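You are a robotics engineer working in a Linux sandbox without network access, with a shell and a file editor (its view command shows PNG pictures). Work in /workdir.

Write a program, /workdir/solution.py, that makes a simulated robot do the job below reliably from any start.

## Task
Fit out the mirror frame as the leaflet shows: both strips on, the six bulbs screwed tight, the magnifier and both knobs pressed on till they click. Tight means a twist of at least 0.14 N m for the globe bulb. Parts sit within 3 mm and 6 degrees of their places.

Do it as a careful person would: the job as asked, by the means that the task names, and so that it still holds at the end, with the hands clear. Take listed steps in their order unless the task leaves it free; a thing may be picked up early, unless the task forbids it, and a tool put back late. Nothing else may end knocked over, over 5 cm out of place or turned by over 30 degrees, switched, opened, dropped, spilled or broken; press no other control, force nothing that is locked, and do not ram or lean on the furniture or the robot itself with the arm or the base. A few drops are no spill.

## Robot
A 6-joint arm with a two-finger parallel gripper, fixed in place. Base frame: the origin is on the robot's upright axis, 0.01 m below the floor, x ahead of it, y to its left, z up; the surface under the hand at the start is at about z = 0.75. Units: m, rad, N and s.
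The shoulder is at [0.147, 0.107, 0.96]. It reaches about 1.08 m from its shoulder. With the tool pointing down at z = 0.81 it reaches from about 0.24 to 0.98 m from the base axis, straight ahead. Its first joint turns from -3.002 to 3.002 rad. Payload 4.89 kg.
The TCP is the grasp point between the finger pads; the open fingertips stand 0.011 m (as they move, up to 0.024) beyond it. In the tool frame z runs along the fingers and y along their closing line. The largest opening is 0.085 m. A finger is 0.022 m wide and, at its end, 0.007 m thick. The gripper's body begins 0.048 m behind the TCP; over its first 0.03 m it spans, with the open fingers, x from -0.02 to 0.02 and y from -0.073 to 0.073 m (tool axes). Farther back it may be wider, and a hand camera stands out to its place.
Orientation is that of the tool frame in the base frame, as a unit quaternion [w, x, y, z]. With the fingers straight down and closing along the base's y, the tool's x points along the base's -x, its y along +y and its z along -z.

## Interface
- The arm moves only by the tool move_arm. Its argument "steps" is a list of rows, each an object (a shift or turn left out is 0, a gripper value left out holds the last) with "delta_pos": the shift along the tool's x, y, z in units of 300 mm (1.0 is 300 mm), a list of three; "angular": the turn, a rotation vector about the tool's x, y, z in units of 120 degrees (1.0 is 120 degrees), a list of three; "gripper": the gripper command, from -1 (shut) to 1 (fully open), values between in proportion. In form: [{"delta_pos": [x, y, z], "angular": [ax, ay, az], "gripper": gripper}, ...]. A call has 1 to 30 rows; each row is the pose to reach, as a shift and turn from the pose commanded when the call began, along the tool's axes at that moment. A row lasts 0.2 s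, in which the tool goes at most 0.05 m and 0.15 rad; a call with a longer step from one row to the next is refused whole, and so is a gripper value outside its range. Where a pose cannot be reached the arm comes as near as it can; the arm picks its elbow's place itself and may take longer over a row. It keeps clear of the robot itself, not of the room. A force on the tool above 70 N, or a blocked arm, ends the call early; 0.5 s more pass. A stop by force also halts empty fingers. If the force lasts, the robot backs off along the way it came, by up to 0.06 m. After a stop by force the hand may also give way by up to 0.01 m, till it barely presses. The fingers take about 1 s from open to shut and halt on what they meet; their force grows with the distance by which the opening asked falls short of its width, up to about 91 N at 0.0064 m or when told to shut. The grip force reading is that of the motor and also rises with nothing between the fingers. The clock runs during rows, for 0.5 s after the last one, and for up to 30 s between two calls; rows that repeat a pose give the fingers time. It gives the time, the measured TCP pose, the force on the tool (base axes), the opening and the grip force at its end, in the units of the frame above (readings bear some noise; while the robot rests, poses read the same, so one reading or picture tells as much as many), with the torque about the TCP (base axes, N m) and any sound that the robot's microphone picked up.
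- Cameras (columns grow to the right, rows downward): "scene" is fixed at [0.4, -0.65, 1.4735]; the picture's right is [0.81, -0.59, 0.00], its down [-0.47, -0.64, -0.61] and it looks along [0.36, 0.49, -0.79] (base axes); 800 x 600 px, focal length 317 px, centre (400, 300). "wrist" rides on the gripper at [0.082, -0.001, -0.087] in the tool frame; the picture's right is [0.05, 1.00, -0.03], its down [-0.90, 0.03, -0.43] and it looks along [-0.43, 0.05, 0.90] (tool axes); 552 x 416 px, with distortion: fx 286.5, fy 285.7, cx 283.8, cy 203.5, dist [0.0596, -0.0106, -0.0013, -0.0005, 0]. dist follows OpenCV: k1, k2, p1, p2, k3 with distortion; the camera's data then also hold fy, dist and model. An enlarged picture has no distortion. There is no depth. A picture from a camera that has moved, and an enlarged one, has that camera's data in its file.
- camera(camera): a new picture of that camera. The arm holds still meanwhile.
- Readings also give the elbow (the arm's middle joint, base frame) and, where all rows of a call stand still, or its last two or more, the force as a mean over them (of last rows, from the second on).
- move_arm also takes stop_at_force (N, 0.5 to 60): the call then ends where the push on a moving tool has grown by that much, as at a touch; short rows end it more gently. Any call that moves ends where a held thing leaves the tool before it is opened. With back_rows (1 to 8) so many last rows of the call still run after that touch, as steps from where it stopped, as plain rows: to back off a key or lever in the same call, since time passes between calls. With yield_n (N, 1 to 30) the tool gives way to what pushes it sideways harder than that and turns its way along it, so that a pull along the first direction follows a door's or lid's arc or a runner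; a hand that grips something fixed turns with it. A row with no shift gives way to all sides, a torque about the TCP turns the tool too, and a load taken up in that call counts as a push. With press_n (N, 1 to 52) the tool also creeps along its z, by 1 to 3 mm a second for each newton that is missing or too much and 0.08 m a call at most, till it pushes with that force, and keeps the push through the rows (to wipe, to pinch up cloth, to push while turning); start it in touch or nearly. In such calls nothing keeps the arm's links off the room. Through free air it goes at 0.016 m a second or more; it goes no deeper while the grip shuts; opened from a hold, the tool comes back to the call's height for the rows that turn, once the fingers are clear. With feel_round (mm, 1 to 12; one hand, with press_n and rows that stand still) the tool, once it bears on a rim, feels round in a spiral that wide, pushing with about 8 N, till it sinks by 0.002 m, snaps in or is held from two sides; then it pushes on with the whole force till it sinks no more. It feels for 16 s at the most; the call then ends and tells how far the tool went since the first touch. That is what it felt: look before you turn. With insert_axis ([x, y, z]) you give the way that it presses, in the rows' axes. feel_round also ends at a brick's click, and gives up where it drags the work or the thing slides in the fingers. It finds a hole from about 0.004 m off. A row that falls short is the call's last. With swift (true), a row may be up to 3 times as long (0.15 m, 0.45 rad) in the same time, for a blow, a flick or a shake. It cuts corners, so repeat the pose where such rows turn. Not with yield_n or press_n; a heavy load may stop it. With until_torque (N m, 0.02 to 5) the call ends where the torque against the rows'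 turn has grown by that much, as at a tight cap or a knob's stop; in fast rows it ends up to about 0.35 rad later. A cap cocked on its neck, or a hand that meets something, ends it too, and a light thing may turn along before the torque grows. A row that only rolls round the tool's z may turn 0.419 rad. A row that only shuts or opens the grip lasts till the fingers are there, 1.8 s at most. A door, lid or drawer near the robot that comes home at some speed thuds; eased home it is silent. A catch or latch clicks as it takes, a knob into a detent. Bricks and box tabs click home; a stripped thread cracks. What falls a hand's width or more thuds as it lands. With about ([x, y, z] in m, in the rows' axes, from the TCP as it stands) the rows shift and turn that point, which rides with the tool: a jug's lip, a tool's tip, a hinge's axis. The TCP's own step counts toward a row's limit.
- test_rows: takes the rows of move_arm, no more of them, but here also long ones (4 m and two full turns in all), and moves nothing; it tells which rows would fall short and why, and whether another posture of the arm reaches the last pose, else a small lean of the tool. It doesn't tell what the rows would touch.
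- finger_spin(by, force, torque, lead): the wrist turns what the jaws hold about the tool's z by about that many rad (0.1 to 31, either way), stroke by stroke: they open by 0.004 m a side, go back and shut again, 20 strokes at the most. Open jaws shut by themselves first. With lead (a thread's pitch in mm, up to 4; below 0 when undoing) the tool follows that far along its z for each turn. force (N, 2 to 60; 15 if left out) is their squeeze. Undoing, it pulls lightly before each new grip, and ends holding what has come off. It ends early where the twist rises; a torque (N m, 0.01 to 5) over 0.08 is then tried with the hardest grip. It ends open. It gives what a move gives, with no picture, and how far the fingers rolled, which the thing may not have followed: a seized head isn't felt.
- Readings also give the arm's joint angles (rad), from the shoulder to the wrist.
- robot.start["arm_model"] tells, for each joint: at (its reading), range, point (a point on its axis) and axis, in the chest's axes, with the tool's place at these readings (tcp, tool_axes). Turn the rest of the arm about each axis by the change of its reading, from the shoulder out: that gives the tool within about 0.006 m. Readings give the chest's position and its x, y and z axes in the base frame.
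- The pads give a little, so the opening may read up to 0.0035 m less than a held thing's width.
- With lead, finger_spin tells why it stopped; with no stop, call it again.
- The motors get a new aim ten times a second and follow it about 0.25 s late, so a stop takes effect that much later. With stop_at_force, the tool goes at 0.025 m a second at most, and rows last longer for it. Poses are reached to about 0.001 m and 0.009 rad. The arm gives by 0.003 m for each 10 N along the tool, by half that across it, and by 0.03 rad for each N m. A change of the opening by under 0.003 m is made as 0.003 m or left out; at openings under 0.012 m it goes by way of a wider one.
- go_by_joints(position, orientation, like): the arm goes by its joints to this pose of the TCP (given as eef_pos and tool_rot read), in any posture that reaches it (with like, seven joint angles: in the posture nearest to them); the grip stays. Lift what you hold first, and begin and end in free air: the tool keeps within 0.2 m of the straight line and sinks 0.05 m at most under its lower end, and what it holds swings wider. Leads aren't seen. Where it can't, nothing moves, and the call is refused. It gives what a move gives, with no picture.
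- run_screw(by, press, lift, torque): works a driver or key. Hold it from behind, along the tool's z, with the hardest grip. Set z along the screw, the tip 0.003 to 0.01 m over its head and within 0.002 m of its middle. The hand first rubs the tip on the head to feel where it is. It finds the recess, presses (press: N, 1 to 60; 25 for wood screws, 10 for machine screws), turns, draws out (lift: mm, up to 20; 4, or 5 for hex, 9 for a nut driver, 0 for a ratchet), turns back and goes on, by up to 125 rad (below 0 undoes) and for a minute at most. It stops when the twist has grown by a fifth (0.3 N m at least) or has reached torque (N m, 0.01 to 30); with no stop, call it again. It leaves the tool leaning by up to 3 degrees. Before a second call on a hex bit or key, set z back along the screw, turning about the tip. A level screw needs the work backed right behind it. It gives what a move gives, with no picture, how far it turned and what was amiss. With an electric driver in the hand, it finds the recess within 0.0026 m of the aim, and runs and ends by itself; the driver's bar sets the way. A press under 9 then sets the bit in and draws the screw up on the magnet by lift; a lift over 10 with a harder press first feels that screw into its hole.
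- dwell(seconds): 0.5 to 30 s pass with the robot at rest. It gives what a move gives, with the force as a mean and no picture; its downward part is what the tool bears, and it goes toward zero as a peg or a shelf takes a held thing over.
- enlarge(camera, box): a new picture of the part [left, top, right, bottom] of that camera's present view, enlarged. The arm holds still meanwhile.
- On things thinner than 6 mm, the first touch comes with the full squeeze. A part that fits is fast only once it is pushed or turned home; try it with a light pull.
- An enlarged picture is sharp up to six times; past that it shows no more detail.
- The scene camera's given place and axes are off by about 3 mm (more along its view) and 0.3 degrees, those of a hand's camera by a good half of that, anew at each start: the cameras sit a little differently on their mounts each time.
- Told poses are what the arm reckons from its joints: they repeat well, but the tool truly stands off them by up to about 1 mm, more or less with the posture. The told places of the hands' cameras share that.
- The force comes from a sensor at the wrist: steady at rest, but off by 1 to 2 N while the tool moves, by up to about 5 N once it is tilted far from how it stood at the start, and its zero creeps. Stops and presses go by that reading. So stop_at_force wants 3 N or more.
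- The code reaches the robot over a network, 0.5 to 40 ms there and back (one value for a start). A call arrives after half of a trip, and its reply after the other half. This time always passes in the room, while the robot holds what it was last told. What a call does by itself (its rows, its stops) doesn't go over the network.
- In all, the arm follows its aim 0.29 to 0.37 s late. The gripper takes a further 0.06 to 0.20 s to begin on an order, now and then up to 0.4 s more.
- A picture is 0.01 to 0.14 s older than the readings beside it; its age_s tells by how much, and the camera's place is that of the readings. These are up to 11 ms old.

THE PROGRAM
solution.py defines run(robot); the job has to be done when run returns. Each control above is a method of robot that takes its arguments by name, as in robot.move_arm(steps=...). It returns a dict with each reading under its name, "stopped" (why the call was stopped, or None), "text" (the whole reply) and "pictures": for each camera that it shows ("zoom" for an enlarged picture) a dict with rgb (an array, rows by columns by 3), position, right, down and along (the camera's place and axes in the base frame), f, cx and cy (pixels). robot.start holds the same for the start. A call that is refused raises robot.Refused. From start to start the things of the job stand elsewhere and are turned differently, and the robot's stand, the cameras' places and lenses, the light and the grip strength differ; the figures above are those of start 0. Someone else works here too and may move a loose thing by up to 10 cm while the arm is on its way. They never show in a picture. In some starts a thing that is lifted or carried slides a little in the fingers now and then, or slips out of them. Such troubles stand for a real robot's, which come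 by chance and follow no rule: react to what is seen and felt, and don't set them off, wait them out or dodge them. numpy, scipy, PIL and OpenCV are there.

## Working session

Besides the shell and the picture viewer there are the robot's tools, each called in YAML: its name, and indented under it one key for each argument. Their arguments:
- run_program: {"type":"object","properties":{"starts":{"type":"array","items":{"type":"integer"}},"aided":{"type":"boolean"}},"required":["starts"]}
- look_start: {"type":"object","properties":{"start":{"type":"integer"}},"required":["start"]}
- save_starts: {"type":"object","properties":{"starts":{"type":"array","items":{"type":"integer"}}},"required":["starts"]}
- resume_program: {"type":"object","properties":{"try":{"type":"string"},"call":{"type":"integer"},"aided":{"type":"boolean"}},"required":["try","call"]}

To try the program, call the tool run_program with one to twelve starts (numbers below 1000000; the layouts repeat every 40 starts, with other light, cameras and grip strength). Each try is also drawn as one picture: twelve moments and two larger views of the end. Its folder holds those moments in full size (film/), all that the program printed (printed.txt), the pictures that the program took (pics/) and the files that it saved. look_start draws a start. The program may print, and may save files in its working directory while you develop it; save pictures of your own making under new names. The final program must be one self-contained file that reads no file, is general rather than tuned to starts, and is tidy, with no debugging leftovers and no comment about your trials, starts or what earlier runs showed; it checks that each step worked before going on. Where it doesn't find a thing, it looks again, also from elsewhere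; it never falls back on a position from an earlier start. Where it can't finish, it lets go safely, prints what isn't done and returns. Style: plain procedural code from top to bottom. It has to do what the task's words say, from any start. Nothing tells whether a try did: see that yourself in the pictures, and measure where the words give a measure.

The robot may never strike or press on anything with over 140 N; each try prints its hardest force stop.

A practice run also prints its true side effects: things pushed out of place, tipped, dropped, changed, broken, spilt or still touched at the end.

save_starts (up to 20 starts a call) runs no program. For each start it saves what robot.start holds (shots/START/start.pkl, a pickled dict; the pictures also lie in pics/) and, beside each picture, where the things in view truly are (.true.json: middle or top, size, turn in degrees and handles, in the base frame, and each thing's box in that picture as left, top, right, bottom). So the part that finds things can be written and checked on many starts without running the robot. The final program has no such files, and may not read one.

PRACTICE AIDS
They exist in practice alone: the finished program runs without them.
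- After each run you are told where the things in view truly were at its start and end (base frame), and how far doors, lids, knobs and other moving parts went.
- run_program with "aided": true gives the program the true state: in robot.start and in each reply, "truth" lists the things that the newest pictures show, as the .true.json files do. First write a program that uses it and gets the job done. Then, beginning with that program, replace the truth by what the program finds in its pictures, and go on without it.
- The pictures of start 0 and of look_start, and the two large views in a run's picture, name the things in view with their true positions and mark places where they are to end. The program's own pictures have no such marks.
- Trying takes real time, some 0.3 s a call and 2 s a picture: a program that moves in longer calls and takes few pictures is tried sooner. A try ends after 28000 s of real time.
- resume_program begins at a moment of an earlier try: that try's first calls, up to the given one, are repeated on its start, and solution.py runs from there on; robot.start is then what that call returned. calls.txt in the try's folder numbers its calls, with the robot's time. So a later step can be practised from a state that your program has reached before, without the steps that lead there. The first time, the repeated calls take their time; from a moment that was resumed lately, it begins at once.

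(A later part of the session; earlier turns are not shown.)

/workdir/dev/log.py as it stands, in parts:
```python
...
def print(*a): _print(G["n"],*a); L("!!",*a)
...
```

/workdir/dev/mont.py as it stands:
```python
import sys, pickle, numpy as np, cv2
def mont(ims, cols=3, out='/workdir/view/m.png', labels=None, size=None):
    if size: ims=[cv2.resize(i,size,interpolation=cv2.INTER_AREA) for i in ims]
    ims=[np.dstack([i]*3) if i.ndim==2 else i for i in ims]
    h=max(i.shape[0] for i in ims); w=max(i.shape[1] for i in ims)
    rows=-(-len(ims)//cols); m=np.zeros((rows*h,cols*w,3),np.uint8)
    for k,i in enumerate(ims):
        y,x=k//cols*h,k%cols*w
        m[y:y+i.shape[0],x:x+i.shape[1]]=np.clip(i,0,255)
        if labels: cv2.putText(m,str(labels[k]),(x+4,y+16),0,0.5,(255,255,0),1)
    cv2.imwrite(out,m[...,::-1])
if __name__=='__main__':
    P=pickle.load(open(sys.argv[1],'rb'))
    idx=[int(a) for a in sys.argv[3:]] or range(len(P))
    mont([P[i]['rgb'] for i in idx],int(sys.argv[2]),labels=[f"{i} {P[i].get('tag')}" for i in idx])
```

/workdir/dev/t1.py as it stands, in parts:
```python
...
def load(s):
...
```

```bash
cd /workdir && cat src/f_carry.py src/g_job.py
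```

```text
# ---------------------------------------------------------------- taking and setting down

# Ways to hold each kind: how far the fingertips pass its origin, the tool's slant against its axis
# (above zero with the camera on the lower side), and the shift along its x. The fingers close along its y.
HOLDS = {"strip": ((0.008, 0.006), (0.0,), (0.0, -0.02, 0.02, -0.04, 0.04, -0.06, 0.06)),
         "magnifier": ((0.002, -0.001), (0.0, -0.35, 0.35), (0.0,)),
         "knob": ((0.005, 0.0015), np.arange(-2.4, 2.5, 0.2), (0.0,)),
         "bulb": ((0.015, 0.010), np.arange(0.2, 2.3, 0.1), (0.0,))}
SQUEEZE = 0.005  # how much narrower than a part the fingers are asked to be
# How far over its fitted place a part rests before it is fastened, and how far over it it enters its seat.
RESTS = {"strip": 0.0, "magnifier": 0.0012, "knob": 0.0012, "bulb": 0.0075}
ENTERS = {"strip": 0.012, "magnifier": 0.0055, "knob": 0.012, "bulb": 0.0175}
LET_GO = 0.011  # how much wider than a part the fingers open at its seat


def width_of(thing):
    return thing["s"] * WIDTH[thing["kind"]]


def spins_of(kind):
    """The turns about its z that leave a part looking the same."""
    return turn_z(np.arange(0, 6.2, np.pi if kind == "strip" else np.pi / 12))


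def tool_pose(held, places, axes):
    """Where the tool has to be for the held thing to have those poses."""
    return places - axes @ held["R"].T @ held["c"], axes @ held["R"].T


def hold_costs(world, held, places, axes, slack):
    """What it costs to hold a thing in each of those poses, with the ways there and back."""
    places, axes = tool_pose(held, places, axes)
    backs = [places - back * axes[..., 2] for back in (0.0, 0.025, 0.05)]
    costs = np.max([strain(at, axes) for at in (places, backs[-1], places + 0.04 * UP)], axis=0)
    costs += world["setbacks"] * world["random"].uniform(0, 1, len(costs))
    balls = hand_balls(width_of(held), width_of(held) + slack)
    for at, weight in zip(backs, (1.0, 0.3, 0.3)):
        able = costs < NO_WAY
        if able.any():
            costs[able] += np.maximum(weight * (more := crowding(world, at[able], axes[able], balls)), NO_WAY * (more >= NO_WAY))
    return costs


def plan_grasp(world, thing, goals):
    """The cheapest way to take a thing so that it can be set down in one of the goals' poses."""
    others = dict(world, things=[other for other in world["things"] if other is not thing])
    (depths, *rest), best = HOLDS[thing["kind"]], {"cost": NO_WAY}
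    level = thing["R"] @ turn_z(0.0 if thing["kind"] == "strip" else np.arctan2(thing["R"][2, 1], thing["R"][2, 0]))
    poses = level @ spins_of(thing["kind"])
    for depth, slant, shift in itertools.product(depths, *rest):
        axes = turn([0, -slant, 0]) @ DOWN
        place = [shift, 0, 0] + (depth * thing["s"] - fingertip(width_of(thing))) * axes[:, 2]
        held = dict(thing, c=-place @ axes, R=axes.T)
        ending = None
        for slack, dislike in ((0.02, 0.0), (0.008, 2.0)):
            costs = hold_costs(others, held, thing["c"], poses, slack) + dislike + 4 * (depth < depths[0]) + 60 * abs(shift)
            if costs.min() < best["cost"]:
                ending = ending or (hold_costs(others, held, *goals[:2], LET_GO) + goals[2]).min(initial=NO_WAY)
                if costs.min() + ending < best["cost"]:
                    best = {"cost": costs.min() + ending, "thing": thing, "held": held, "slack": slack,
                            "axes": poses[costs.argmin()]}
    return best


def seat_goals(world, seat):
    """The poses in which a part rests in a seat, with no cost of their own."""
    kind, place = seat
    axes = world["frame"]["R"] @ turn_z(np.pi / 2) @ spins_of(kind)
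    return spot(world["frame"], [place + RESTS[kind] * UP] * len(axes)), axes, np.zeros(len(axes))


def spare_goals(world, thing):
    """Poses in which a part can be laid aside on a board, at a cost that is least where it is easy to take."""
    kind, goals = thing["kind"], []
    rests = {"strip": [(0.0, 0.0105)], "magnifier": [(0.0, HALF_HEIGHT)], "bulb": [(1.24, GLOBE)],
             "knob": [(0.0, HALF_HEIGHT), (np.pi / 2, 0.013), (-np.pi / 2, 0.013)]}[kind]
    others = [world["frame"]] + [other for other in world["things"] if other is not thing]
    for base, (tilt, height) in itertools.product(things_of(world, "board") + [world["frame"]], rests):
        x, y, heading = world["random"].uniform([-0.07, -0.09, 0], [0.03, 0.09, 2 * np.pi], (300, 3)).T
        places = spot(base, np.stack([x, y, 0 * x + height + 0.001], 1))
        axes = turn_z(heading) @ turn([0, tilt, 0])
        balls = thing["s"] * np.array(BALLS[kind])
        room = [(gap(others, places[:, None] + balls[:, :3] @ axes.transpose(0, 2, 1) + shift + 0.002 * UP) - balls[:, 3]).min(1)
                for shift in np.vstack([0 * UP] + [circle_edge(0, radius, 6)[:, :3] for radius in (0.015, 0.035)])]
        costs = NO_WAY * (room[0] < 0) + 2.0 * np.less(room, 0).sum(0) + 4 * abs(tilt) + 20 * (base["kind"] == "frame")
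        costs += 5 * (kind == "bulb") * (1 + (axes[..., 2] * unit(places * [1, 1, 0])).sum(1))
        goals += [(places[i], axes[i], costs[i]) for i in np.argsort(costs)[:12]]
    return tuple(map(np.array, zip(*goals)))


def holds_on(hand):
    """Whether something keeps the fingers from the opening that they were asked for."""
    return bool(hand["held"]) and abs(hand["width"] - width_of(hand["held"])) < 0.0035


def pick(hand, world, plan):
    """Take a thing as planned, after a last look at it from just in front of the fingers."""
    thing, held = plan["thing"], plan["held"]
    place, axes = tool_pose(held, thing["c"], plan["axes"])
    travel(hand, world, place - 0.05 * axes[:, 2] + 0.02 * UP, axes)
    seen = refine(thing, [close_up(hand, thing["c"], 0.07)], [0.001, 0.001, 0.0005, 0.02, 0.02, 0.02])
    if seen["share"] < 0.4 or distance(seen["c"], thing["c"]) > 0.004:
        raise Trouble(f"the {thing['kind']} is not where it was")
    place = place + seen["c"] - thing["c"]
    grip(hand, width_of(thing) + plan["slack"])
    move(hand, place - 0.045 * axes[:, 2], axes, 0.001)
    touch(hand, place, 5, 0.004)
    if distance(hand["c"], place) > 0.0025:
        move(hand, place - 0.05 * axes[:, 2], axes)
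        raise Trouble(f"the fingers met something on their way to the {thing['kind']}")
    grip(hand, width_of(thing) - SQUEEZE)
    hand["held"] = dict(held, c=held["c"] + (place - hand["c"]) @ axes * [1, 0, 1])
    if not holds_on(hand):
        let_go(hand, world, plan["slack"])
        raise Trouble(f"the fingers missed the {thing['kind']}")
    forget(world, thing)
    follow(hand, hand["c"] + np.outer([0.003, 0.008, 0.015, 0.025, 0.04], UP), np.array([axes] * 5))


def let_go(hand, world, slack):
    """Open the fingers and draw them back along the tool."""
    width, hand["held"] = max(hand["width"], width_of(hand["held"])), None
    grip(hand, width + slack)
    follow(hand, hand["c"] - np.outer([0.0, 0.01, 0.03, 0.05], hand["R"][:, 2]), np.array([hand["R"]] * 4))


def check_held(hand):
    """See how the held thing sits in the fingers now."""
    held, random = hand["held"], np.random.default_rng(0)
    expected, kind = carried(hand, held), held["kind"]
    middle, radius = {"strip": (0, 0.09), "magnifier": (0, 0.042), "knob": (0, 0.028), "bulb": (-0.015, 0.052)}[kind]
    views = [view_in(expected, close_up(hand, spot(expected, middle * UP), radius))]
    swing = np.array([0.06 if kind == "bulb" else 0.01, 0.06, 0.01 if kind == "strip" else 1e-5])
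    slid = best_pose(kind, random.normal(size=(3000, 3)) * [0.005, 0.0003, 0.005],
                     turn(random.normal(size=(3000, 3)) * swing * [1, 3, 1]), held["s"], views, [0.002, 0.0002, 0.002], swing)
    same, slid = (refine(start, views, [0.001, 0.0005, 0.001, *(swing / 2)], (0.0015, 0.001, 0.0006, 0.0006))
                  for start in (dict(held, c=0 * UP, R=np.eye(3)), slid))
    found = slid if slid["share"] > same["share"] + 0.05 else same
    if found["share"] < 0.3 or not holds_on(hand):
        raise Trouble(f"the {kind} was not seen in the fingers")
    hand["held"] = carried(held, found)


def best_goal(hand, world, goals):
    costs = hold_costs(world, hand["held"], *goals[:2], LET_GO) + goals[2]
    return {"c": goals[0][costs.argmin()], "R": goals[1][costs.argmin()]}


def lay_aside(hand, world):
    """Set the held thing down on a free spot."""
    goal = best_goal(hand, world, spare_goals(world, hand["held"]))
    place, axes = tool_pose(hand["held"], goal["c"], goal["R"])
    travel(hand, world, place + 0.035 * UP, axes)
    touch(hand, place - 0.005 * UP, 3, 0.002)
    world["things"].append(carried(hand, hand["held"]))
    let_go(hand, world, LET_GO)


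def insert(hand, world, seat):
    """Carry the held part over its seat, line the two up in a picture, lower it in and let go."""
    kind, scale = seat[0], world["frame"]["s"]
    rise = scale * (ENTERS[kind] - RESTS[kind]) * UP
    goal = best_goal(hand, world, seat_goals(world, seat))
    in_frame = relative(world["frame"], goal)
    travel(hand, world, *tool_pose(hand["held"], goal["c"] + rise + 0.025 * UP, goal["R"]))
    hand["heard"] = ""
    for nudge in 0.0015 * np.array([[0, 0, 0], [0, 0, 0], [1, 0, 0], [-1, 0, 0], [0, 1, 0], [0, -1, 0], [2, 0, 0], [-2, 0, 0]]):
        check_held(hand)
        frame = refit_frame(hand, world, [close_up(hand, goal["c"], 0.2)], [0.001, 0.001, 0.0003, 1e-5, 1e-5, 0.003],
                            (0.003, 0.002, 0.001, 0.001))
        if frame["share"] < 0.3:
            raise Trouble("the frame is not where it was")
        goal = carried(frame, in_frame)
        place, axes = tool_pose(hand["held"], goal["c"] + goal["R"] @ nudge, goal["R"])
        move(hand, place + rise + 0.004 * UP, axes, 0.0004)
        touch(hand, place - 0.001 * UP, 7 if kind == "bulb" else 12, 0.001)
        if hand["c"][2] < place[2] + 0.45 * rise[2]:
            world["things"].append(dict(hand["held"], **goal))
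            return let_go(hand, world, LET_GO)
        move(hand, place + rise + 0.015 * UP, axes)
    raise Trouble(f"the {kind} did not go into its seat")


# ---------------------------------------------------------------- the job

# The seats in the leaflet's order: the kind of part and the place of its origin in the frame.
SEATS = ([("strip", np.array([x, 0.0, 0.0105])) for x in (-0.12, 0.12)]
         + [("magnifier", np.append(RECESS[:2], 0.003))]
         + [("knob", np.append(pin[:2], 0.0087)) for pin in PINS]
         + [("bulb", np.append(socket[:2], 0.047)) for socket in SOCKETS])
TIGHT = 0.21  # N m, with a margin over the 0.14 asked
FREE_TURN = 15.0  # rad for which a bulb runs easily


def loose(world, kind):
    return [thing for thing in things_of(world, kind) if "fitted" not in thing]


def missing(world):
    return sum(COUNT[kind] - len(things_of(world, kind)) for kind in WIDTH)


def sitting_in(world, seat):
    """The part that sits in a seat, if there is one."""
    kind, place = seat
    for thing in loose(world, kind):
        there = relative(world["frame"], thing)
        miss = there["c"] - thing["s"] * place
        highest = {"strip": 0.0025, "magnifier": 0.004, "knob": 0.009, "bulb": 0.013}[kind]
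        square = tilt_of(thing) < 0.03 and abs(there["R"][0, 0]) < 0.03 if kind == "strip" else tilt_of(thing) < 0.15
        if np.hypot(*miss[:2]) < (0.005 if kind == "bulb" else 0.0025) and miss[2] < highest and square:
            return thing
    return None


def lying_on(world, thing):
    """The other loose parts that are in the way of lifting a thing."""
    balls = balls_of(thing)
    return [other for kind in WIDTH for other in loose(world, kind) if other is not thing and other["c"][2] > thing["c"][2]
            and (gap([other], balls[:, :3] + 0.01 * UP) < balls[:, 3] - 0.003).any()]


def fetch(hand, world, seat):
    """Take up a part for a seat; what lies on it, or the part itself if it lies badly, is laid aside first."""
    kind, goals = seat[0], seat_goals(world, seat)
    for _ in range(4):
        if not loose(world, kind) or missing(world) > world["unseen"]:
            take_stock(hand, world)
            world["unseen"] = missing(world)
        if not loose(world, kind):
            raise Trouble(f"no {kind} was found")
        where = min(loose(world, kind), key=lambda t: plan_grasp(world, t, goals)["cost"] + 100 * len(lying_on(world, t)))["c"]
        for radius in (0.13 if kind == "strip" else 0.09, 0.18):
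            inspect(hand, world, where, radius)
            if missing(world) <= world["unseen"]:
                break
        near = sorted((t for t in loose(world, kind) if distance(t["c"], where) < radius), key=lambda t: distance(t["c"], where))
        if not near:
            continue
        in_the_way = lying_on(world, near[0])
        plan = plan_grasp(world, near[0], goals)
        if plan["cost"] < NO_WAY and not in_the_way:
            return pick(hand, world, plan)
        around = [t for k in WIDTH for t in loose(world, k) if t is not near[0] and gap(near[:1], t["c"]) < 0.07]
        plans = (plan_grasp(world, thing, spare_goals(world, thing)) for thing in in_the_way + near[:1] + around)
        plan = next((plan for plan in plans if plan["cost"] < NO_WAY), None)
        if not plan:
            break
        pick(hand, world, plan)
        lay_aside(hand, world)
    raise Trouble(f"no {kind} could be taken")


def upright_costs(world, place, rolls, width):
    """The cost of having the tool straight down at a place, for angles of the last joint."""
    places = np.tile(place, (len(rolls), 1))
    return crowding(world, places, axes_for(places, 0 * places - UP, rolls), hand_balls(width))


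def press_home(hand, world, thing, centre):
    """Press a part down with the shut fingertips till it clicks."""
    def clicked():
        return "snap" in hand["heard"] or "click" in hand["heard"]

    place = np.append(centre[:2], thing["c"][2] + thing["s"] * HALF_HEIGHT + fingertip(0.0))
    rolls = np.linspace(-2.5, 2.5, 21)
    axes = axes_for(place, -UP, rolls[np.argmin(upright_costs(world, place + 0.012 * UP, rolls, 0.0) + 0.1 * abs(rolls))])
    grip(hand, 0.0)
    travel(hand, world, place + 0.03 * UP, axes)
    move(hand, place + 0.006 * UP, axes, 0.001)
    touch(hand, place - 0.012 * UP, 4, 0.002)
    for force in (25, 40, 52, 52):
        if not clicked():
            send(hand, [hand["c"]] * 3, [hand["R"]] * 3, press_n=force)
    if not clicked():
        send(hand, hand["c"] - np.outer([0.001, 0.002, 0.003, 0.003], UP), [hand["R"]] * 4)
    move(hand, place + 0.06 * UP, axes)
    if not clicked():
        raise Trouble(f"the {thing['kind']} did not click")


def stroke_range(world, place, width):
    """The longest range of the last joint in which the hand can turn freely at a place."""
    rolls = np.linspace(-3.0, 2.8, 30)
    others = dict(world, things=[thing for thing in world["things"] if thing["kind"] != "bulb"])
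    costs = upright_costs(others, place, rolls, width)
    for limit in (0.5, 2.0, 4.0, np.inf):
        free = max(np.split(rolls, np.flatnonzero(costs > costs.min() + limit)), key=len)
        if len(free) > 7:
            return free[1], free[-1]


def stroke(hand, progress, last):
    """Turn the gripped bulb on: fast while it runs free, then in steps that shrink as the twist grows."""
    for _ in range(60):
        before, twist = hand["roll"], max(progress["twists"][-2:])
        if twist >= TIGHT or before > last - 0.2:
            return
        if progress["turned"] < FREE_TURN - 0.2:
            if roll(hand, min(last - before, FREE_TURN - progress["turned"]), press_n=3, until_torque=0.1):
                progress["turned"] = FREE_TURN
        else:
            roll(hand, 0.16 if twist < 0.045 else 0.06 if twist < 0.075 else 0.025)
        progress["twists"].append(abs(hand["twist"] - np.mean(progress["zeros"])))
        progress["turned"] += hand["roll"] - before


def screw_in(hand, world, bulb, centre):
    """Turn a bulb in, stroke by stroke, till it is home and takes the twist asked."""
    width, progress = width_of(bulb), world["screwing"]
    place = np.append(centre[:2], bulb["c"][2] + 0.006)
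    first, last = stroke_range(world, place - 0.008 * UP, width + LET_GO)
    axes = axes_for(place, -UP, first)
    grip(hand, width + LET_GO)
    travel(hand, world, place + 0.06 * UP, axes)
    progress.update(twists=[0.0], zeros=[hand["twist"]])
    move(hand, place + 0.04 * UP, axes, 0.001)
    touch(hand, place, 5, 0.004)
    if distance(hand["c"], place) > 0.003:
        raise Trouble("the fingers met something on their way to the bulb")
    for _ in range(int(22 / (last - first)) + 1):
        roll(hand, first - hand["roll"])
        move(hand, np.append(place[:2], hand["c"][2]), axes, 0.0005)
        progress["zeros"].append(hand["twist"])
        grip(hand, width - SQUEEZE)
        stroke(hand, progress, last)
        grip(hand, width + LET_GO)
        if progress["twists"][-1] >= TIGHT:
            break
    sunk = place[2] - hand["c"][2]
    move(hand, place + 0.06 * UP, hand["R"])
    if progress["twists"][-1] < TIGHT or bulb["c"][2] - sunk > centre[2] + 0.0035:
        raise Trouble("the bulb did not screw home")


def recover(hand, world):
    """Get the hand empty and clear after a setback, and look for what has slipped out of it."""
    lost = hand["held"] and not holds_on(hand)
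    if lost:
        hand["held"] = None
    where = np.append(hand["c"][:2], world["frame"]["c"][2])
    if not hand["held"] and hand["width"] > 0.012:
        grip(hand, hand["width"] + 0.008)
    move(hand, np.append(hand["c"][:2], max(hand["c"][2], where[2] + 0.1)), hand["R"])
    if hand["held"]:
        lay_aside(hand, world)
    if lost:
        inspect(hand, world, where, 0.16)


def fit_part(hand, world, seat):
    """Fill one seat, going on after each setback from what is then seen. Tells whether it worked."""
    kind, place = seat
    for world["setbacks"] in range(8):
        try:
            if world["setbacks"]:
                recover(hand, world)
                inspect(hand, world, spot(world["frame"], place), 0.13)
            if not sitting_in(world, seat):
                fetch(hand, world, seat)
                insert(hand, world, seat)
                world["screwing"] = {"turned": 0.0}
                inspect(hand, world, spot(world["frame"], place), 0.13 if kind == "strip" else 0.1)
            thing, centre = sitting_in(world, seat), spot(world["frame"], place)
            if not thing:
                raise Trouble(f"the {kind} does not sit in its seat")
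            if kind == "bulb":
                screw_in(hand, world, thing, centre)
            elif kind != "strip":
                press_home(hand, world, thing, centre)
            thing.update(c=centre, fitted=True)
            return True
        except (Trouble, hand["robot"].Refused) as trouble:
            print(f"Setback: {trouble}.")
    return False


def run(robot):
    hand, undone = make_hand(robot), list(SEATS)
    try:
        frame, views = seek_frame(hand, np.array([0.62, 0.15, 0.77]))
        world = {"frame": frame, "table": frame["c"][2] - FRAME_THICKNESS, "things": [], "unseen": 0, "setbacks": 0,
                 "screwing": {"turned": 0.0}, "clutter": (np.zeros(2), np.ones((1, 1))), "random": np.random.default_rng(0)}
        calibrate(hand, world, views)
        while undone and fit_part(hand, world, undone[0]):
            undone.pop(0)
        recover(hand, world)
        move(hand, np.append(hand["c"][:2], world["table"] + 0.3), hand["R"])
    except (Trouble, robot.Refused) as trouble:
        print(f"Stopped: {trouble}.")
    print("Not fitted: " + ", ".join(kind for kind, _ in undone) + "." if undone else "The mirror is fitted out.")
```

```bash
cd /workdir && for s in 0 7 13 15; do echo "=== $s"; grep -n -E "stroke|screwed|!!|touch left|inspect" runs/014_start$s/log.txt | awk '/stroke|screwed|!!/' | head -24 | cut -c1-230; done
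```

```text
=== 0
69:[318 p120 523s]   stroke to 5.59 z 0.8362 grip 25.6 F [0.9, -0.4, 0.4] 1
70:[325 p120 552s]   stroke to 11.20 z 0.8338 grip 34.2 F [0.5, 1.5, 2.3] 2
71:[348 p120 623s]   stroke to 16.59 z 0.8311 grip 34.1 F [-0.2, -0.8, 0.6] 1 1 0 1 0 0 1 1 4 8 8 9 12 11 10 11 79
72:[350 p120 625s]   screwed 16.6
84:[390 p129 691s]   stroke to 5.60 z 0.8359 grip 18.8 F [1.1, 1.7, 2.2] 0
85:[395 p129 715s]   stroke to 11.19 z 0.8327 grip 34.2 F [-0.6, -0.1, 2.5] 0
86:[413 p129 777s]   stroke to 16.60 z 0.8298 grip 33.9 F [2.3, -2.1, 0.4] 0 1 1 4 2 0 1 1 2 8 5 4 10 12 17
87:[417 p129 787s]   stroke to 16.60 z 0.8302 grip 36.1 F [-0.1, -0.8, 3.1] 75
88:[419 p129 790s]   screwed 16.6
100:[461 p138 854s]   stroke to 5.60 z 0.8366 grip 18.2 F [2.3, 2.6, 2.0] 3
101:[468 p138 879s]   stroke to 11.20 z 0.8343 grip 34.6 F [1.9, 1.9, 2.1] 3
102:[493 p138 949s]   stroke to 16.59 z 0.8317 grip 35.2 F [-0.4, -0.6, -0.1] 1 0 2 3 2 3 2 5 4 6 6 8 9 10 9 10 11 12 11 10 11 63
103:[495 p138 951s]   screwed 16.6
133:[576 p159 1071s]   stroke to 5.61 z 0.8365 grip 26.0 F [1.2, 2.0, 2.4] 2
134:[580 p159 1092s]   stroke to 11.21 z 0.8339 grip 34.3 F [-1.1, 0.2, 2.9] 2
135:[601 p159 1148s]   stroke to 16.61 z 0.8310 grip 26.2 F [-0.5, -0.3, 0.0] 2 0 3 1 0 0 0 0 3 7 11 11 13 13 10 46
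136:[603 p159 1151s]   screwed 16.6
148:[646 p168 1217s]   stroke to 5.60 z 0.8364 grip 26.5 F [-0.2, -0.5, 2.3] 0
149:[650 p168 1238s]   stroke to 11.21 z 0.8335 grip 34.1 F [-0.2, -0.4, 0.2] 1
150:[672 p168 1295s]   stroke to 16.61 z 0.8316 grip 25.7 F [-0.3, -0.2, 0.0] 1 0 1 0 1 2 1 0 3 7 12 11 12 8 16 67
151:[674 p168 1298s]   screwed 16.6
166:[723 p179 1371s]   stroke to 5.60 z 0.8370 grip 15.5 F [1.3, 2.4, 2.5] 2
167:[728 p179 1397s]   stroke to 11.21 z 0.8336 grip 34.7 F [-0.4, 0.6, 2.7] 1
168:[756 p179 1472s]   stroke to 16.58 z 0.8300 grip 31.2 F [-0.1, 0.0, 0.1] 5 0 1 4 3 5 2 2 3 2 4 9 9 12 11 11 12 11 10 9 12 60
=== 7
12:[126 p75 215s] !! Setback: the strip does not sit in its seat.
55:[266 p112 421s] !! laid aside bu(0.465,-0.010,0.7764 t71 0.79)
78:[344 p130 544s]   stroke to 5.59 z 0.8323 grip 17.7 F [-0.3, 0.2, 0.9] 1
79:[349 p130 566s]   stroke to 11.18 z 0.8302 grip 21.1 F [-2.5, 2.3, 3.0] 2
80:[365 p130 623s]   stroke to 16.60 z 0.8267 grip 18.6 F [-0.2, -0.5, 0.4] 2 1 4 2 0 1 2 2 2 2 1
81:[399 p130 715s]   stroke to 19.31 z 0.8260 grip 19.9 F [1.2, 0.1, -3.0] 2 0 1 2 0 2 1 1 2 2 1 2 2 1 9 8 11 9 11 11 13 12 14 14 12 13 19 55
82:[401 p130 718s]   screwed 19.3
100:[453 p143 807s]   stroke to 5.61 z 0.8329 grip 19.6 F [0.6, 0.2, 0.7] 2
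101:[458 p143 828s]   stroke to 11.20 z 0.8303 grip 19.0 F [-0.5, -0.5, 3.0] 2
102:[476 p143 883s]   stroke to 16.76 z 0.8273 grip 18.2 F [0.2, 0.5, 0.4] 0 2 3 1 1 3 4 2 2 4 4 0
103:[509 p143 964s]   stroke to 19.30 z 0.8262 grip 20.3 F [0.3, 0.1, -3.6] 0 2 1 0 1 3 2 1 1 1 2 3 3 9 9 10 11 11 13 13 14 13 13 15 15 14 67
104:[511 p143 967s]   screwed 19.3
116:[553 p152 1028s]   stroke to 5.60 z 0.8338 grip 18.9 F [-1.7, -4.2, 2.9] 0
117:[558 p152 1047s]   stroke to 11.20 z 0.8306 grip 18.8 F [0.3, 0.5, 0.3] 1
118:[573 p152 1091s]   stroke to 16.76 z 0.8282 grip 20.7 F [0.0, -0.4, 0.3] 0 1 1 0 1 2 2 1 2 1 0 3
119:[602 p152 1173s]   stroke to 19.28 z 0.8275 grip 18.0 F [-0.3, -0.1, -3.1] 3 4 1 2 1 1 0 0 1 0 2 3 4 9 8 8 10 8 11 12 13 13 13 14 14 44
120:[604 p152 1176s]   screwed 19.3
132:[646 p161 1242s]   stroke to 5.61 z 0.8336 grip 15.9 F [-0.1, 0.3, 3.1] 0
133:[650 p161 1268s]   stroke to 11.21 z 0.8303 grip 18.3 F [-0.5, 0.7, 0.2] 1
134:[668 p161 1317s]   stroke to 16.76 z 0.8276 grip 17.8 F [-0.1, 0.8, -0.1] 1 2 0 2 1 1 1 1 2 1 3 1
135:[698 p161 1399s]   stroke to 19.31 z 0.8270 grip 17.8 F [-0.7, -0.3, 0.0] 2 0 1 1 1 0 2 1 1 3 2 2 1 5 8 7 7 10 10 1 10 10 10 25
136:[700 p161 1402s]   screwed 19.3
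148:[743 p170 1464s]   stroke to 5.60 z 0.8339 grip 18.3 F [0.1, 0.3, 2.7] 1
149:[750 p170 1485s]   stroke to 11.19 z 0.8314 grip 19.0 F [0.4, 1.4, -0.1] 0
=== 13
52:[257 p106 432s] !! laid aside kn(0.429,0.019,0.7503 t90 0.77)
75:[339 p124 576s]   stroke to 5.60 z 0.8218 grip 22.2 F [1.0, -0.2, 0.6] 2
76:[344 p124 600s]   stroke to 11.20 z 0.8192 grip 15.1 F [0.3, 0.5, 2.4] 3
77:[361 p124 645s]   stroke to 16.60 z 0.8164 grip 18.8 F [0.3, 0.2, -0.7] 2 2 3 2 2 2 4 2 2 2 2
78:[401 p124 771s]   stroke to 22.04 z 0.8142 grip 18.3 F [-0.1, -0.4, -6.5] 1 1 2 1 2 1 2 2 2 2 2 2 2 1 2 1 2 2 2 2 3 3 2 3 2 2 1 2 2 3 2 3 3 10
79:[404 p124 776s] !! Setback: the bulb did not screw home.
82:[424 p127 805s]   stroke to 22.27 z 0.8139 grip 22.2 F [0.4, 0.6, -0.1] 18 18 18 22
83:[426 p127 808s]   screwed 22.3
95:[466 p136 870s]   stroke to 5.61 z 0.8226 grip 13.7 F [1.9, -0.1, 2.2] 4
96:[471 p136 894s]   stroke to 11.20 z 0.8197 grip 20.1 F [2.0, 3.2, 1.7] 4
97:[485 p136 939s]   stroke to 16.60 z 0.8158 grip 22.2 F [3.3, -0.1, 0.0] 3 3 2 3 3 3 4 0 3 2 2
98:[522 p136 1033s]   stroke to 22.04 z 0.8139 grip 19.8 F [0.1, -0.6, -7.4] 2 2 2 3 2 3 3 4 2 2 2 3 2 2 0 1 4 1 4 3 1 3 3 2 3 3 2 3 3 4 4 3 4 9
99:[525 p136 1039s] !! Setback: the bulb did not screw home.
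102:[548 p139 1066s]   stroke to 22.27 z 0.8138 grip 13.8 F [2.0, 3.2, -0.7] 18 18 20 22
103:[550 p139 1069s]   screwed 22.3
115:[590 p148 1128s]   stroke to 5.62 z 0.8222 grip 19.1 F [1.8, -0.1, 1.5] 3
116:[594 p148 1147s]   stroke to 11.22 z 0.8187 grip 15.9 F [1.3, -0.2, 1.6] 2
117:[614 p148 1205s]   stroke to 16.69 z 0.8146 grip 20.8 F [1.7, 0.0, -1.4] 3 2 2 3 3 4 3 2 2 4 2 2 2 3
118:[660 p148 1340s]   stroke to 22.10 z 0.8129 grip 15.5 F [0.5, -0.5, -8.0] 3 4 4 3 4 2 4 2 4 3 4 4 3 2 1 2 4 1 5 5 4 4 4 4 4 5 4 3 5 4 3 4 5 3 4 3 4 3 11 13 12 14
119:[662 p148 1344s] !! Setback: the bulb did not screw home.
122:[682 p151 1367s]   stroke to 22.25 z 0.8143 grip 27.6 F [2.2, 3.5, -2.1] 22
123:[684 p151 1369s]   screwed 22.3
135:[725 p160 1431s]   stroke to 5.61 z 0.8224 grip 15.2 F [1.1, -0.6, 1.3] 2
136:[729 p160 1452s]   stroke to 11.21 z 0.8194 grip 19.8 F [1.2, -0.7, 1.5] 1
=== 15
12:[126 p75 217s] !! Setback: the strip does not sit in its seat.
80:[353 p132 553s]   stroke to 5.60 z 0.8280 grip 28.7 F [1.0, 1.2, 2.5] 3
81:[357 p132 582s]   stroke to 11.21 z 0.8251 grip 27.9 F [3.1, 4.0, 2.2] 2
82:[373 p132 648s]   stroke to 16.76 z 0.8217 grip 36.9 F [2.4, 1.4, -1.1] 2 1 4 0 0 0 1 2 2 1 1 0
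83:[411 p132 765s]   stroke to 20.25 z 0.8204 grip 22.5 F [-2.6, 2.0, -3.6] 1 2 0 2 2 2 3 1 2 2 3 1 4 2 3 3 3 0 3 8 8 9 12 12 13 15 16 16 19 18 18 22
84:[413 p132 767s]   screwed 20.2
96:[457 p141 842s]   stroke to 5.59 z 0.8288 grip 38.3 F [2.8, 4.1, 1.4] 3
97:[464 p141 866s]   stroke to 11.19 z 0.8252 grip 40.5 F [0.6, 1.3, 1.6] 3
98:[485 p141 926s]   stroke to 16.65 z 0.8224 grip 25.1 F [-0.3, 1.8, 3.2] 2 4 3 6 4 4 2 3 3 5 5 6 1 4 5
99:[526 p141 1026s]   stroke to 20.22 z 0.8195 grip 36.6 F [0.2, 1.1, -4.2] 3 3 3 2 3 2 1 2 4 3 2 4 2 2 4 2 3 2 4 2 5 6 8 7 9 14 10 15 15 15 18 19 19 19 22
100:[528 p141 1028s]   screwed 20.2
112:[572 p150 1085s]   stroke to 5.60 z 0.8300 grip 36.4 F [2.5, 4.3, 1.5] 2
113:[579 p150 1109s]   stroke to 11.18 z 0.8268 grip 38.5 F [3.2, 5.0, -0.3] 4
114:[595 p150 1160s]   stroke to 16.72 z 0.8232 grip 22.8 F [0.9, 2.2, 1.8] 4 5 2 2 2 2 4 0 4 4 3 2 3
115:[628 p150 1250s]   stroke to 20.24 z 0.8214 grip 36.3 F [4.1, 4.6, -1.0] 2 2 1 2 2 2 1 3 0 0 2 3 1 5 4 3 3 1 2 4 3 12 13 15 15 16 19 20 19 23
116:[630 p150 1253s]   screwed 20.2
128:[673 p159 1323s]   stroke to 5.59 z 0.8285 grip 38.3 F [0.9, 1.4, 2.7] 3
129:[678 p159 1345s]   stroke to 11.19 z 0.8251 grip 33.7 F [0.6, 1.8, 2.3] 4
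130:[692 p159 1397s]   stroke to 16.60 z 0.8217 grip 17.5 F [1.1, 1.2, -0.7] 1 2 3 3 1 2 2 4 2 3 3
131:[731 p159 1494s]   stroke to 20.19 z 0.8196 grip 28.3 F [1.0, 0.9, -4.8] 2 4 3 3 2 2 2 5 2 1 4 4 4 4 4 3 5 3 3 2 4 1 5 7 11 12 13 14 16 19 18 20 21
132:[733 p159 1497s]   screwed 20.2
144:[776 p168 1562s]   stroke to 5.61 z 0.8293 grip 29.8 F [3.0, 3.9, 1.2] 4
145:[780 p168 1586s]   stroke to 11.22 z 0.8256 grip 28.3 F [1.2, 2.2, 1.3] 1
146:[795 p168 1637s]   stroke to 16.76 z 0.8227 grip 42.1 F [0.8, 1.1, 1.7] 2 2 0 2 2 1 2 4 2 1 4 2
```

```bash
cd /workdir && ls runs/014_start13 runs/014_start15; cat runs/014_start13/printed.txt | tail -20; grep -E "inspect" runs/014_start13/log.txt | tail -22 | cut -c1-200; tail -5 runs/014_start13/calls.txt
```

```text
runs/014_start13:
calls.txt
data.pkl
film
film.png
log.txt
pics
printed.txt
solution.py

runs/014_start15:
calls.txt
data.pkl
film
film.png
log.txt
pics
printed.txt
solution.py
257 laid aside kn(0.429,0.019,0.7503 t90 0.77)
404 Setback: the bulb did not screw home.
525 Setback: the bulb did not screw home.
662 Setback: the bulb did not screw home.
787 Setback: the bulb did not screw home.
844 Setback: the bulb does not sit in its seat.
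960 Setback: the bulb did not screw home.
1003 laid aside bu(0.577,0.029,0.7618 t71 0.84)
1118 Setback: the bulb did not screw home.
1149 The mirror is fitted out.
real 2334s
[307 p118 519s] inspect missing 0 frame d [0. 0. 0.] 0.0 0.89 bu(0.614,-0.052,0.7953 t0 0.89)[ 0.2 -0.3 -0.2]
[330 p124 550s] inspect missing 0 frame d [ 0.  -0.2  0. ] 0.8 0.90 bu(0.638,0.376,0.8185 t0 0.78)[ 0.   0.  11.3]
[413 p127 784s] inspect missing 0 frame d [-0.1 -0.7 -0.1] -2.7 0.89 bu(0.638,0.375,0.8077 t0 0.72)[ 0.4 -0.8  0.5]
[434 p130 817s] inspect missing 0 frame d [0. 0. 0.] 0.0 0.89 bu(0.589,0.566,0.7620 t69 0.83)[ 0.1 -0.1  0.4]
[458 p136 849s] inspect missing 0 frame d [-0.4  0.1 -0. ] -0.5 0.89 bu(0.633,0.293,0.8190 t0 0.83)[-0.4  0.1 11.9]
[534 p139 1046s] inspect missing 0 frame d [-0.  -0.4  0. ] -3.3 0.88 bu(0.633,0.293,0.8082 t0 0.77)[ 0.1 -0.6  1.1]
[558 p142 1077s] inspect missing 0 frame d [0. 0. 0.] 0.0 0.88 bu(0.727,-0.079,0.7550 t69 0.83)[ 0.5 -0.1 -0.9]
[582 p148 1106s] inspect missing 0 frame d [-0.1 -0.2  0. ] 0.5 0.91 bu(0.628,0.211,0.8189 t0 0.84)[ 0.1 -0.2 11.8]
[671 p151 1351s] inspect missing 0 frame d [-0.2 -0.2  0.1] -0.8 0.88 bu(0.628,0.210,0.8081 t0 0.75)[ 0.  -0.3  1. ]
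[692 p154 1379s] inspect missing 0 frame d [0. 0. 0.] 0.0 0.88 bu(0.374,0.637,0.7614 t67 0.86)[-0.1  0.   0.2]
[716 p160 1408s] inspect missing 0 frame d [0.3 0.1 0.1] -2.8 0.90 bu(0.387,0.389,0.8188 t0 0.76)[ 0.7  0.7 11.6]
[796 p163 1626s] inspect missing 0 frame d [ 0.1 -0.2  0. ] 0.3 0.92 bu(0.387,0.389,0.8082 t0 0.72)[0.1 0.1 0.9]
[820 p166 1663s] inspect missing 0 frame d [0. 0. 0.] 0.0 0.92 bu(0.481,-0.045,0.7621 t70 0.88)[ 0.2 -0.2  0. ]
[844 p172 1707s] inspect missing 0 frame d [-0.1  0.2  0. ] 0.4 0.90
[852 p175 1713s] inspect missing 0 frame d [ 0.  -0.1 -0.1] 0.3 0.91
[859 p178 1719s] inspect missing 0 frame d [-0.2  0.2 -0.2] -0.1 0.88 bu(0.452,0.271,0.7814 t118 0.78)[-0.4  0.4 -1. ]
[884 p184 1753s] inspect missing 0 frame d [-0.7 -0.2  0.1] 1.1 0.89 bu(0.382,0.307,0.8191 t0 0.84)[-0.6  0.  12. ]
[969 p187 1961s] inspect missing 0 frame d [-0.  -0.4 -0. ] 0.5 0.91 bu(0.381,0.307,0.8087 t0 0.80)[-0.  -0.1  1.6]
[989 p190 1985s] inspect missing 0 frame d [0. 0. 0.] 0.0 0.91 bu(0.484,0.639,0.7609 t70 0.84)[0.1 0.2 0.3]
[1011 p194 2014s] inspect missing 0 frame d [0. 0. 0.] 0.0 0.91 bu(0.578,0.023,0.7611 t70 0.84)[ 1.5 -5.4 -0.7]
[1038 p200 2050s] inspect missing 0 frame d [-0.5 -0.1  0.2] 0.8 0.90 bu(0.376,0.225,0.8195 t0 0.83)[-0.4 -0.1 12.4]
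[1127 p203 2294s] inspect missing 0 frame d [ 0.  -0.4 -0. ] 1.7 0.90 bu(0.377,0.224,0.8092 t0 0.86)[ 0.3 -0.5  1.9]
1145 1755.8 s move_arm
1146 1757.5 s move_arm
1147 1758.9 s move_arm
1148 1760.0 s move_arm
1149 1761.8 s move_arm
```

```bash
cd /workdir && cat dev/off.py; export OMP_NUM_THREADS=1 OPENBLAS_NUM_THREADS=1; python3 - <<'E'
import pickle,numpy as np
for s in (0,7,13,15):
    d=pickle.load(open(f'runs/014_start{s}/data.pkl','rb'))
    print('==',s, d['ev'][-1][4]['frame']['s'], d['ev'][-1][4]['frame']['c'])
    t=d['pics'][-1]['truth']
    for q in t: print({k:v for k,v in q.items() if k not in('box','handles')})
E
```

```text
# offline helpers: exec(open('dev/off.py').read())
import sys,time,pickle,glob; sys.path[:0]=['/workdir/dev']
exec(''.join(open(f).read() for f in sorted(glob.glob('/workdir/src/*.py'))))
from mont import mont
cv2.setNumThreads(1); np.set_printoptions(precision=3,suppress=True,linewidth=170)
NAME={'strip':'socket strip','magnifier':'magnifier','knob':'dimmer knob','bulb':'globe bulb','board':'bulb board','frame':'mirror frame','leaflet':'mirror leaflet'}
def loadrun(r): return pickle.load(open(sorted(glob.glob(f'/workdir/runs/{r}/data.pkl'))[-1],'rb'))
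def V(p):
    v=make_view(dict(rgb=p['rgb'],position=p['eye'],f=p['f'],right=p['axes'][:,0],down=p['axes'][:,1],along=p['axes'][:,2],cx=p['centre'][0]+.5,cy=p['centre'][1]+.5),p['span'])
    v['clear']=(p['clear'] if p['clear'].ndim==2 else np.unpackbits(p['clear'])[:v['clear'].size].reshape(v['clear'].shape)).astype(np.float32); v['rgb']=p['rgb']; return v
def centre(t): return spot(t,{'strip':[0,0,-.00525],'bulb':[0,0,-.015],'board':[0,0,.0065],'frame':[0,0,-.0065],'leaflet':[0,.161,-.031]}.get(t['kind'],[0,0,0]))
def err(t,T):
    c=[q for q in T if q['name']==NAME[t['kind']]]
    if not c: return np.ones(3)*9,None
    q=min(c,key=lambda q:distance(q['centre'],centre(t))); return centre(t)-q['centre'],q
def draw(v,things,at=None,r=.04,size=320,gain=None):
    im=v['rgb']; k=1; o=np.zeros(2)
    if at is not None:
        u,d=project(v,np.array([at])); k=size/2/(r*v['f']/d[0]); o=size/2-k*u[0]
        im=cv2.warpAffine(im,np.array([[k,0,o[0]],[0,k,o[1]]]),(size,size),flags=cv2.INTER_CUBIC)
    im=np.clip(im*(gain or 130/max(im.mean(),20)),0,255).astype(np.uint8)
    for t in things:
        P,_,s=edges_of(t,v); U=project(v,P)[0]; s=s&(sample(v,'clear',U)>.5)
        for u in U[s]*k+o: cv2.circle(im,(int(u[0]*16),int(u[1]*16)),14,(0,255,0),-1,cv2.LINE_AA,4)
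    return im
== 0 1.0256059361224228 [0.72286454 0.14477177 0.77584002]
{'name': 'mirror frame', 'centre': [0.722, 0.145, 0.769], 'size': [0.308, 0.257, 0.038], 'yaw': -100.0, 'tilt': 0, 'foot_top_z': [0.75, 0.788]}
{'name': 'socket strip', 'centre': [0.702, 0.024, 0.782], 'size': [0.043, 0.23, 0.011], 'yaw': -100.0, 'tilt': 0, 'foot_top_z': [0.776, 0.787]}
{'name': 'socket strip', 'centre': [0.744, 0.266, 0.782], 'size': [0.043, 0.23, 0.011], 'yaw': 80.0, 'tilt': 0, 'foot_top_z': [0.776, 0.787]}
{'name': 'globe bulb', 'centre': [0.822, 0.253, 0.809], 'size': [0.046, 0.046, 0.077], 'yaw': -45.0, 'tilt': 0, 'foot_top_z': [0.77, 0.847]}
{'name': 'globe bulb', 'centre': [0.781, 0.01, 0.816], 'size': [0.046, 0.046, 0.077], 'yaw': -103.0, 'tilt': 0, 'foot_top_z': [0.778, 0.855]}
{'name': 'globe bulb', 'centre': [0.664, 0.28, 0.809], 'size': [0.046, 0.046, 0.077], 'yaw': 51.0, 'tilt': 0, 'foot_top_z': [0.77, 0.847]}
{'name': 'globe bulb', 'centre': [0.623, 0.037, 0.809], 'size': [0.046, 0.046, 0.077], 'yaw': -90.0, 'tilt': 0, 'foot_top_z': [0.77, 0.847]}
{'name': 'globe bulb', 'centre': [0.743, 0.266, 0.809], 'size': [0.046, 0.046, 0.077], 'yaw': 75.0, 'tilt': 0, 'foot_top_z': [0.77, 0.847]}
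{'name': 'globe bulb', 'centre': [0.702, 0.024, 0.809], 'size': [0.046, 0.046, 0.077], 'yaw': 0.0, 'tilt': 0, 'foot_top_z': [0.77, 0.847]}
{'name': 'dimmer knob', 'centre': [0.644, 0.221, 0.785], 'size': [0.027, 0.027, 0.017], 'yaw': -60.0, 'tilt': 0, 'foot_top_z': [0.776, 0.794]}
{'name': 'magnifier', 'centre': [0.633, 0.16, 0.779], 'size': [0.053, 0.053, 0.017], 'yaw': -54.0, 'tilt': 0, 'foot_top_z': [0.77, 0.788]}
{'name': 'mirror leaflet', 'centre': [1.041, 0.084, 0.882], 'size': [0.42, 0.193, 0.265], 'yaw': -87.0, 'tilt': 0, 'foot_top_z': [0.75, 1.015]}
{'name': 'bulb board', 'centre': [0.689, -0.147, 0.762], 'size': [0.215, 0.267, 0.026], 'yaw': -102.0, 'tilt': 0, 'foot_top_z': [0.75, 0.775]}
== 7 0.9837145680134909 [0.50768992 0.20422745 0.77322114]
{'name': 'mirror frame', 'centre': [0.507, 0.204, 0.767], 'size': [0.295, 0.246, 0.036], 'yaw': -91.0, 'tilt': 0, 'foot_top_z': [0.749, 0.785]}
{'name': 'socket strip', 'centre': [0.51, 0.322, 0.779], 'size': [0.041, 0.221, 0.01], 'yaw': -91.0, 'tilt': 0, 'foot_top_z': [0.774, 0.785]}
{'name': 'socket strip', 'centre': [0.504, 0.086, 0.779], 'size': [0.041, 0.221, 0.01], 'yaw': -92.0, 'tilt': 0, 'foot_top_z': [0.774, 0.785]}
{'name': 'globe bulb', 'centre': [0.587, 0.32, 0.806], 'size': [0.044, 0.044, 0.074], 'yaw': -12.0, 'tilt': 0, 'foot_top_z': [0.769, 0.842]}
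{'name': 'globe bulb', 'centre': [0.433, 0.324, 0.806], 'size': [0.044, 0.044, 0.074], 'yaw': 154.0, 'tilt': 0, 'foot_top_z': [0.769, 0.842]}
{'name': 'globe bulb', 'centre': [0.51, 0.322, 0.806], 'size': [0.044, 0.044, 0.074], 'yaw': 154.0, 'tilt': 0, 'foot_top_z': [0.769, 0.842]}
{'name': 'dimmer knob', 'centre': [0.422, 0.265, 0.783], 'size': [0.026, 0.026, 0.017], 'yaw': 51.0, 'tilt': 0, 'foot_top_z': [0.774, 0.791]}
{'name': 'globe bulb', 'centre': [0.504, 0.086, 0.806], 'size': [0.044, 0.044, 0.074], 'yaw': -96.0, 'tilt': 0, 'foot_top_z': [0.769, 0.842]}
{'name': 'globe bulb', 'centre': [0.428, 0.088, 0.806], 'size': [0.044, 0.044, 0.074], 'yaw': 19.0, 'tilt': 0, 'foot_top_z': [0.769, 0.842]}
{'name': 'globe bulb', 'centre': [0.581, 0.084, 0.814], 'size': [0.044, 0.044, 0.074], 'yaw': -60.0, 'tilt': 0, 'foot_top_z': [0.777, 0.851]}
{'name': 'dimmer knob', 'centre': [0.419, 0.147, 0.783], 'size': [0.026, 0.026, 0.017], 'yaw': 46.0, 'tilt': 0, 'foot_top_z': [0.774, 0.791]}
{'name': 'magnifier', 'centre': [0.421, 0.206, 0.777], 'size': [0.051, 0.051, 0.017], 'yaw': -47.0, 'tilt': 0, 'foot_top_z': [0.769, 0.785]}
{'name': 'mirror leaflet', 'centre': [0.848, 0.236, 0.881], 'size': [0.42, 0.193, 0.265], 'yaw': -91.0, 'tilt': 0, 'foot_top_z': [0.749, 1.014]}
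{'name': 'bulb board', 'centre': [0.513, -0.081, 0.761], 'size': [0.207, 0.256, 0.025], 'yaw': -97.0, 'tilt': 0, 'foot_top_z': [0.749, 0.773]}
== 13 1.0467722264982766 [0.50634559 0.29875463 0.75810874]
{'name': 'mirror frame', 'centre': [0.507, 0.299, 0.751], 'size': [0.315, 0.262, 0.039], 'yaw': 177.0, 'tilt': 0, 'foot_top_z': [0.732, 0.771]}
{'name': 'socket strip', 'centre': [0.382, 0.306, 0.765], 'size': [0.044, 0.235, 0.011], 'yaw': -3.0, 'tilt': 0, 'foot_top_z': [0.759, 0.77]}
{'name': 'socket strip', 'centre': [0.633, 0.291, 0.765], 'size': [0.044, 0.235, 0.011], 'yaw': 177.0, 'tilt': 0, 'foot_top_z': [0.759, 0.77]}
{'name': 'globe bulb', 'centre': [0.386, 0.388, 0.793], 'size': [0.047, 0.047, 0.079], 'yaw': 10.0, 'tilt': 0, 'foot_top_z': [0.753, 0.832]}
{'name': 'globe bulb', 'centre': [0.377, 0.224, 0.793], 'size': [0.047, 0.047, 0.079], 'yaw': 157.0, 'tilt': 0, 'foot_top_z': [0.753, 0.832]}
{'name': 'globe bulb', 'centre': [0.632, 0.292, 0.793], 'size': [0.047, 0.047, 0.079], 'yaw': 145.0, 'tilt': 0, 'foot_top_z': [0.753, 0.832]}
{'name': 'dimmer knob', 'centre': [0.449, 0.394, 0.768], 'size': [0.027, 0.027, 0.018], 'yaw': -6.0, 'tilt': 0, 'foot_top_z': [0.76, 0.777]}
{'name': 'globe bulb', 'centre': [0.381, 0.306, 0.793], 'size': [0.047, 0.047, 0.079], 'yaw': 12.0, 'tilt': 0, 'foot_top_z': [0.753, 0.832]}
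{'name': 'globe bulb', 'centre': [0.628, 0.21, 0.793], 'size': [0.047, 0.047, 0.079], 'yaw': -18.0, 'tilt': 0, 'foot_top_z': [0.753, 0.832]}
{'name': 'globe bulb', 'centre': [0.637, 0.373, 0.793], 'size': [0.047, 0.047, 0.079], 'yaw': 111.0, 'tilt': 0, 'foot_top_z': [0.753, 0.832]}
{'name': 'dimmer knob', 'centre': [0.575, 0.387, 0.768], 'size': [0.027, 0.027, 0.018], 'yaw': 82.0, 'tilt': 0, 'foot_top_z': [0.76, 0.777]}
{'name': 'magnifier', 'centre': [0.512, 0.391, 0.762], 'size': [0.055, 0.055, 0.018], 'yaw': -145.0, 'tilt': 0, 'foot_top_z': [0.753, 0.771]}
{'name': 'bulb board', 'centre': [0.487, 0.608, 0.745], 'size': [0.22, 0.273, 0.026], 'yaw': -93.0, 'tilt': 0, 'foot_top_z': [0.732, 0.758]}
== 15 0.9741445632835162 [0.72426796 0.20461646 0.76976022]
{'name': 'mirror frame', 'centre': [0.724, 0.205, 0.763], 'size': [0.292, 0.244, 0.036], 'yaw': -92.0, 'tilt': 0, 'foot_top_z': [0.745, 0.781]}
{'name': 'socket strip', 'centre': [0.72, 0.088, 0.775], 'size': [0.041, 0.218, 0.01], 'yaw': 88.0, 'tilt': 0, 'foot_top_z': [0.77, 0.781]}
{'name': 'socket strip', 'centre': [0.73, 0.322, 0.775], 'size': [0.041, 0.218, 0.01], 'yaw': 88.0, 'tilt': 0, 'foot_top_z': [0.77, 0.781]}
{'name': 'globe bulb', 'centre': [0.643, 0.091, 0.801], 'size': [0.043, 0.043, 0.073], 'yaw': 168.0, 'tilt': 0, 'foot_top_z': [0.765, 0.838]}
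{'name': 'globe bulb', 'centre': [0.795, 0.085, 0.81], 'size': [0.043, 0.043, 0.073], 'yaw': -44.0, 'tilt': 0, 'foot_top_z': [0.774, 0.847]}
{'name': 'globe bulb', 'centre': [0.653, 0.325, 0.801], 'size': [0.043, 0.043, 0.073], 'yaw': 50.0, 'tilt': 0, 'foot_top_z': [0.765, 0.838]}
{'name': 'dimmer knob', 'centre': [0.641, 0.267, 0.779], 'size': [0.025, 0.025, 0.017], 'yaw': -113.0, 'tilt': 0, 'foot_top_z': [0.771, 0.787]}
{'name': 'globe bulb', 'centre': [0.805, 0.319, 0.801], 'size': [0.043, 0.043, 0.073], 'yaw': 89.0, 'tilt': 0, 'foot_top_z': [0.765, 0.838]}
{'name': 'globe bulb', 'centre': [0.729, 0.322, 0.801], 'size': [0.043, 0.043, 0.073], 'yaw': 120.0, 'tilt': 0, 'foot_top_z': [0.765, 0.838]}
{'name': 'globe bulb', 'centre': [0.719, 0.088, 0.801], 'size': [0.043, 0.043, 0.073], 'yaw': 93.0, 'tilt': 0, 'foot_top_z': [0.765, 0.838]}
{'name': 'dimmer knob', 'centre': [0.636, 0.15, 0.779], 'size': [0.025, 0.025, 0.017], 'yaw': 147.0, 'tilt': 0, 'foot_top_z': [0.771, 0.787]}
{'name': 'magnifier', 'centre': [0.639, 0.209, 0.773], 'size': [0.051, 0.051, 0.016], 'yaw': -116.0, 'tilt': 0, 'foot_top_z': [0.765, 0.781]}
{'name': 'mirror leaflet', 'centre': [1.028, 0.281, 0.878], 'size': [0.42, 0.193, 0.265], 'yaw': -105.0, 'tilt': 0, 'foot_top_z': [0.745, 1.01]}
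{'name': 'bulb board', 'centre': [0.66, -0.102, 0.757], 'size': [0.205, 0.253, 0.024], 'yaw': -91.0, 'tilt': 0, 'foot_top_z': [0.745, 0.769]}
{'name': 'water jug', 'centre': [0.993, -0.207, 0.829], 'size': [0.14, 0.095, 0.168], 'yaw': -32.0, 'tilt': 0, 'foot_top_z': [0.745, 0.913]}
```

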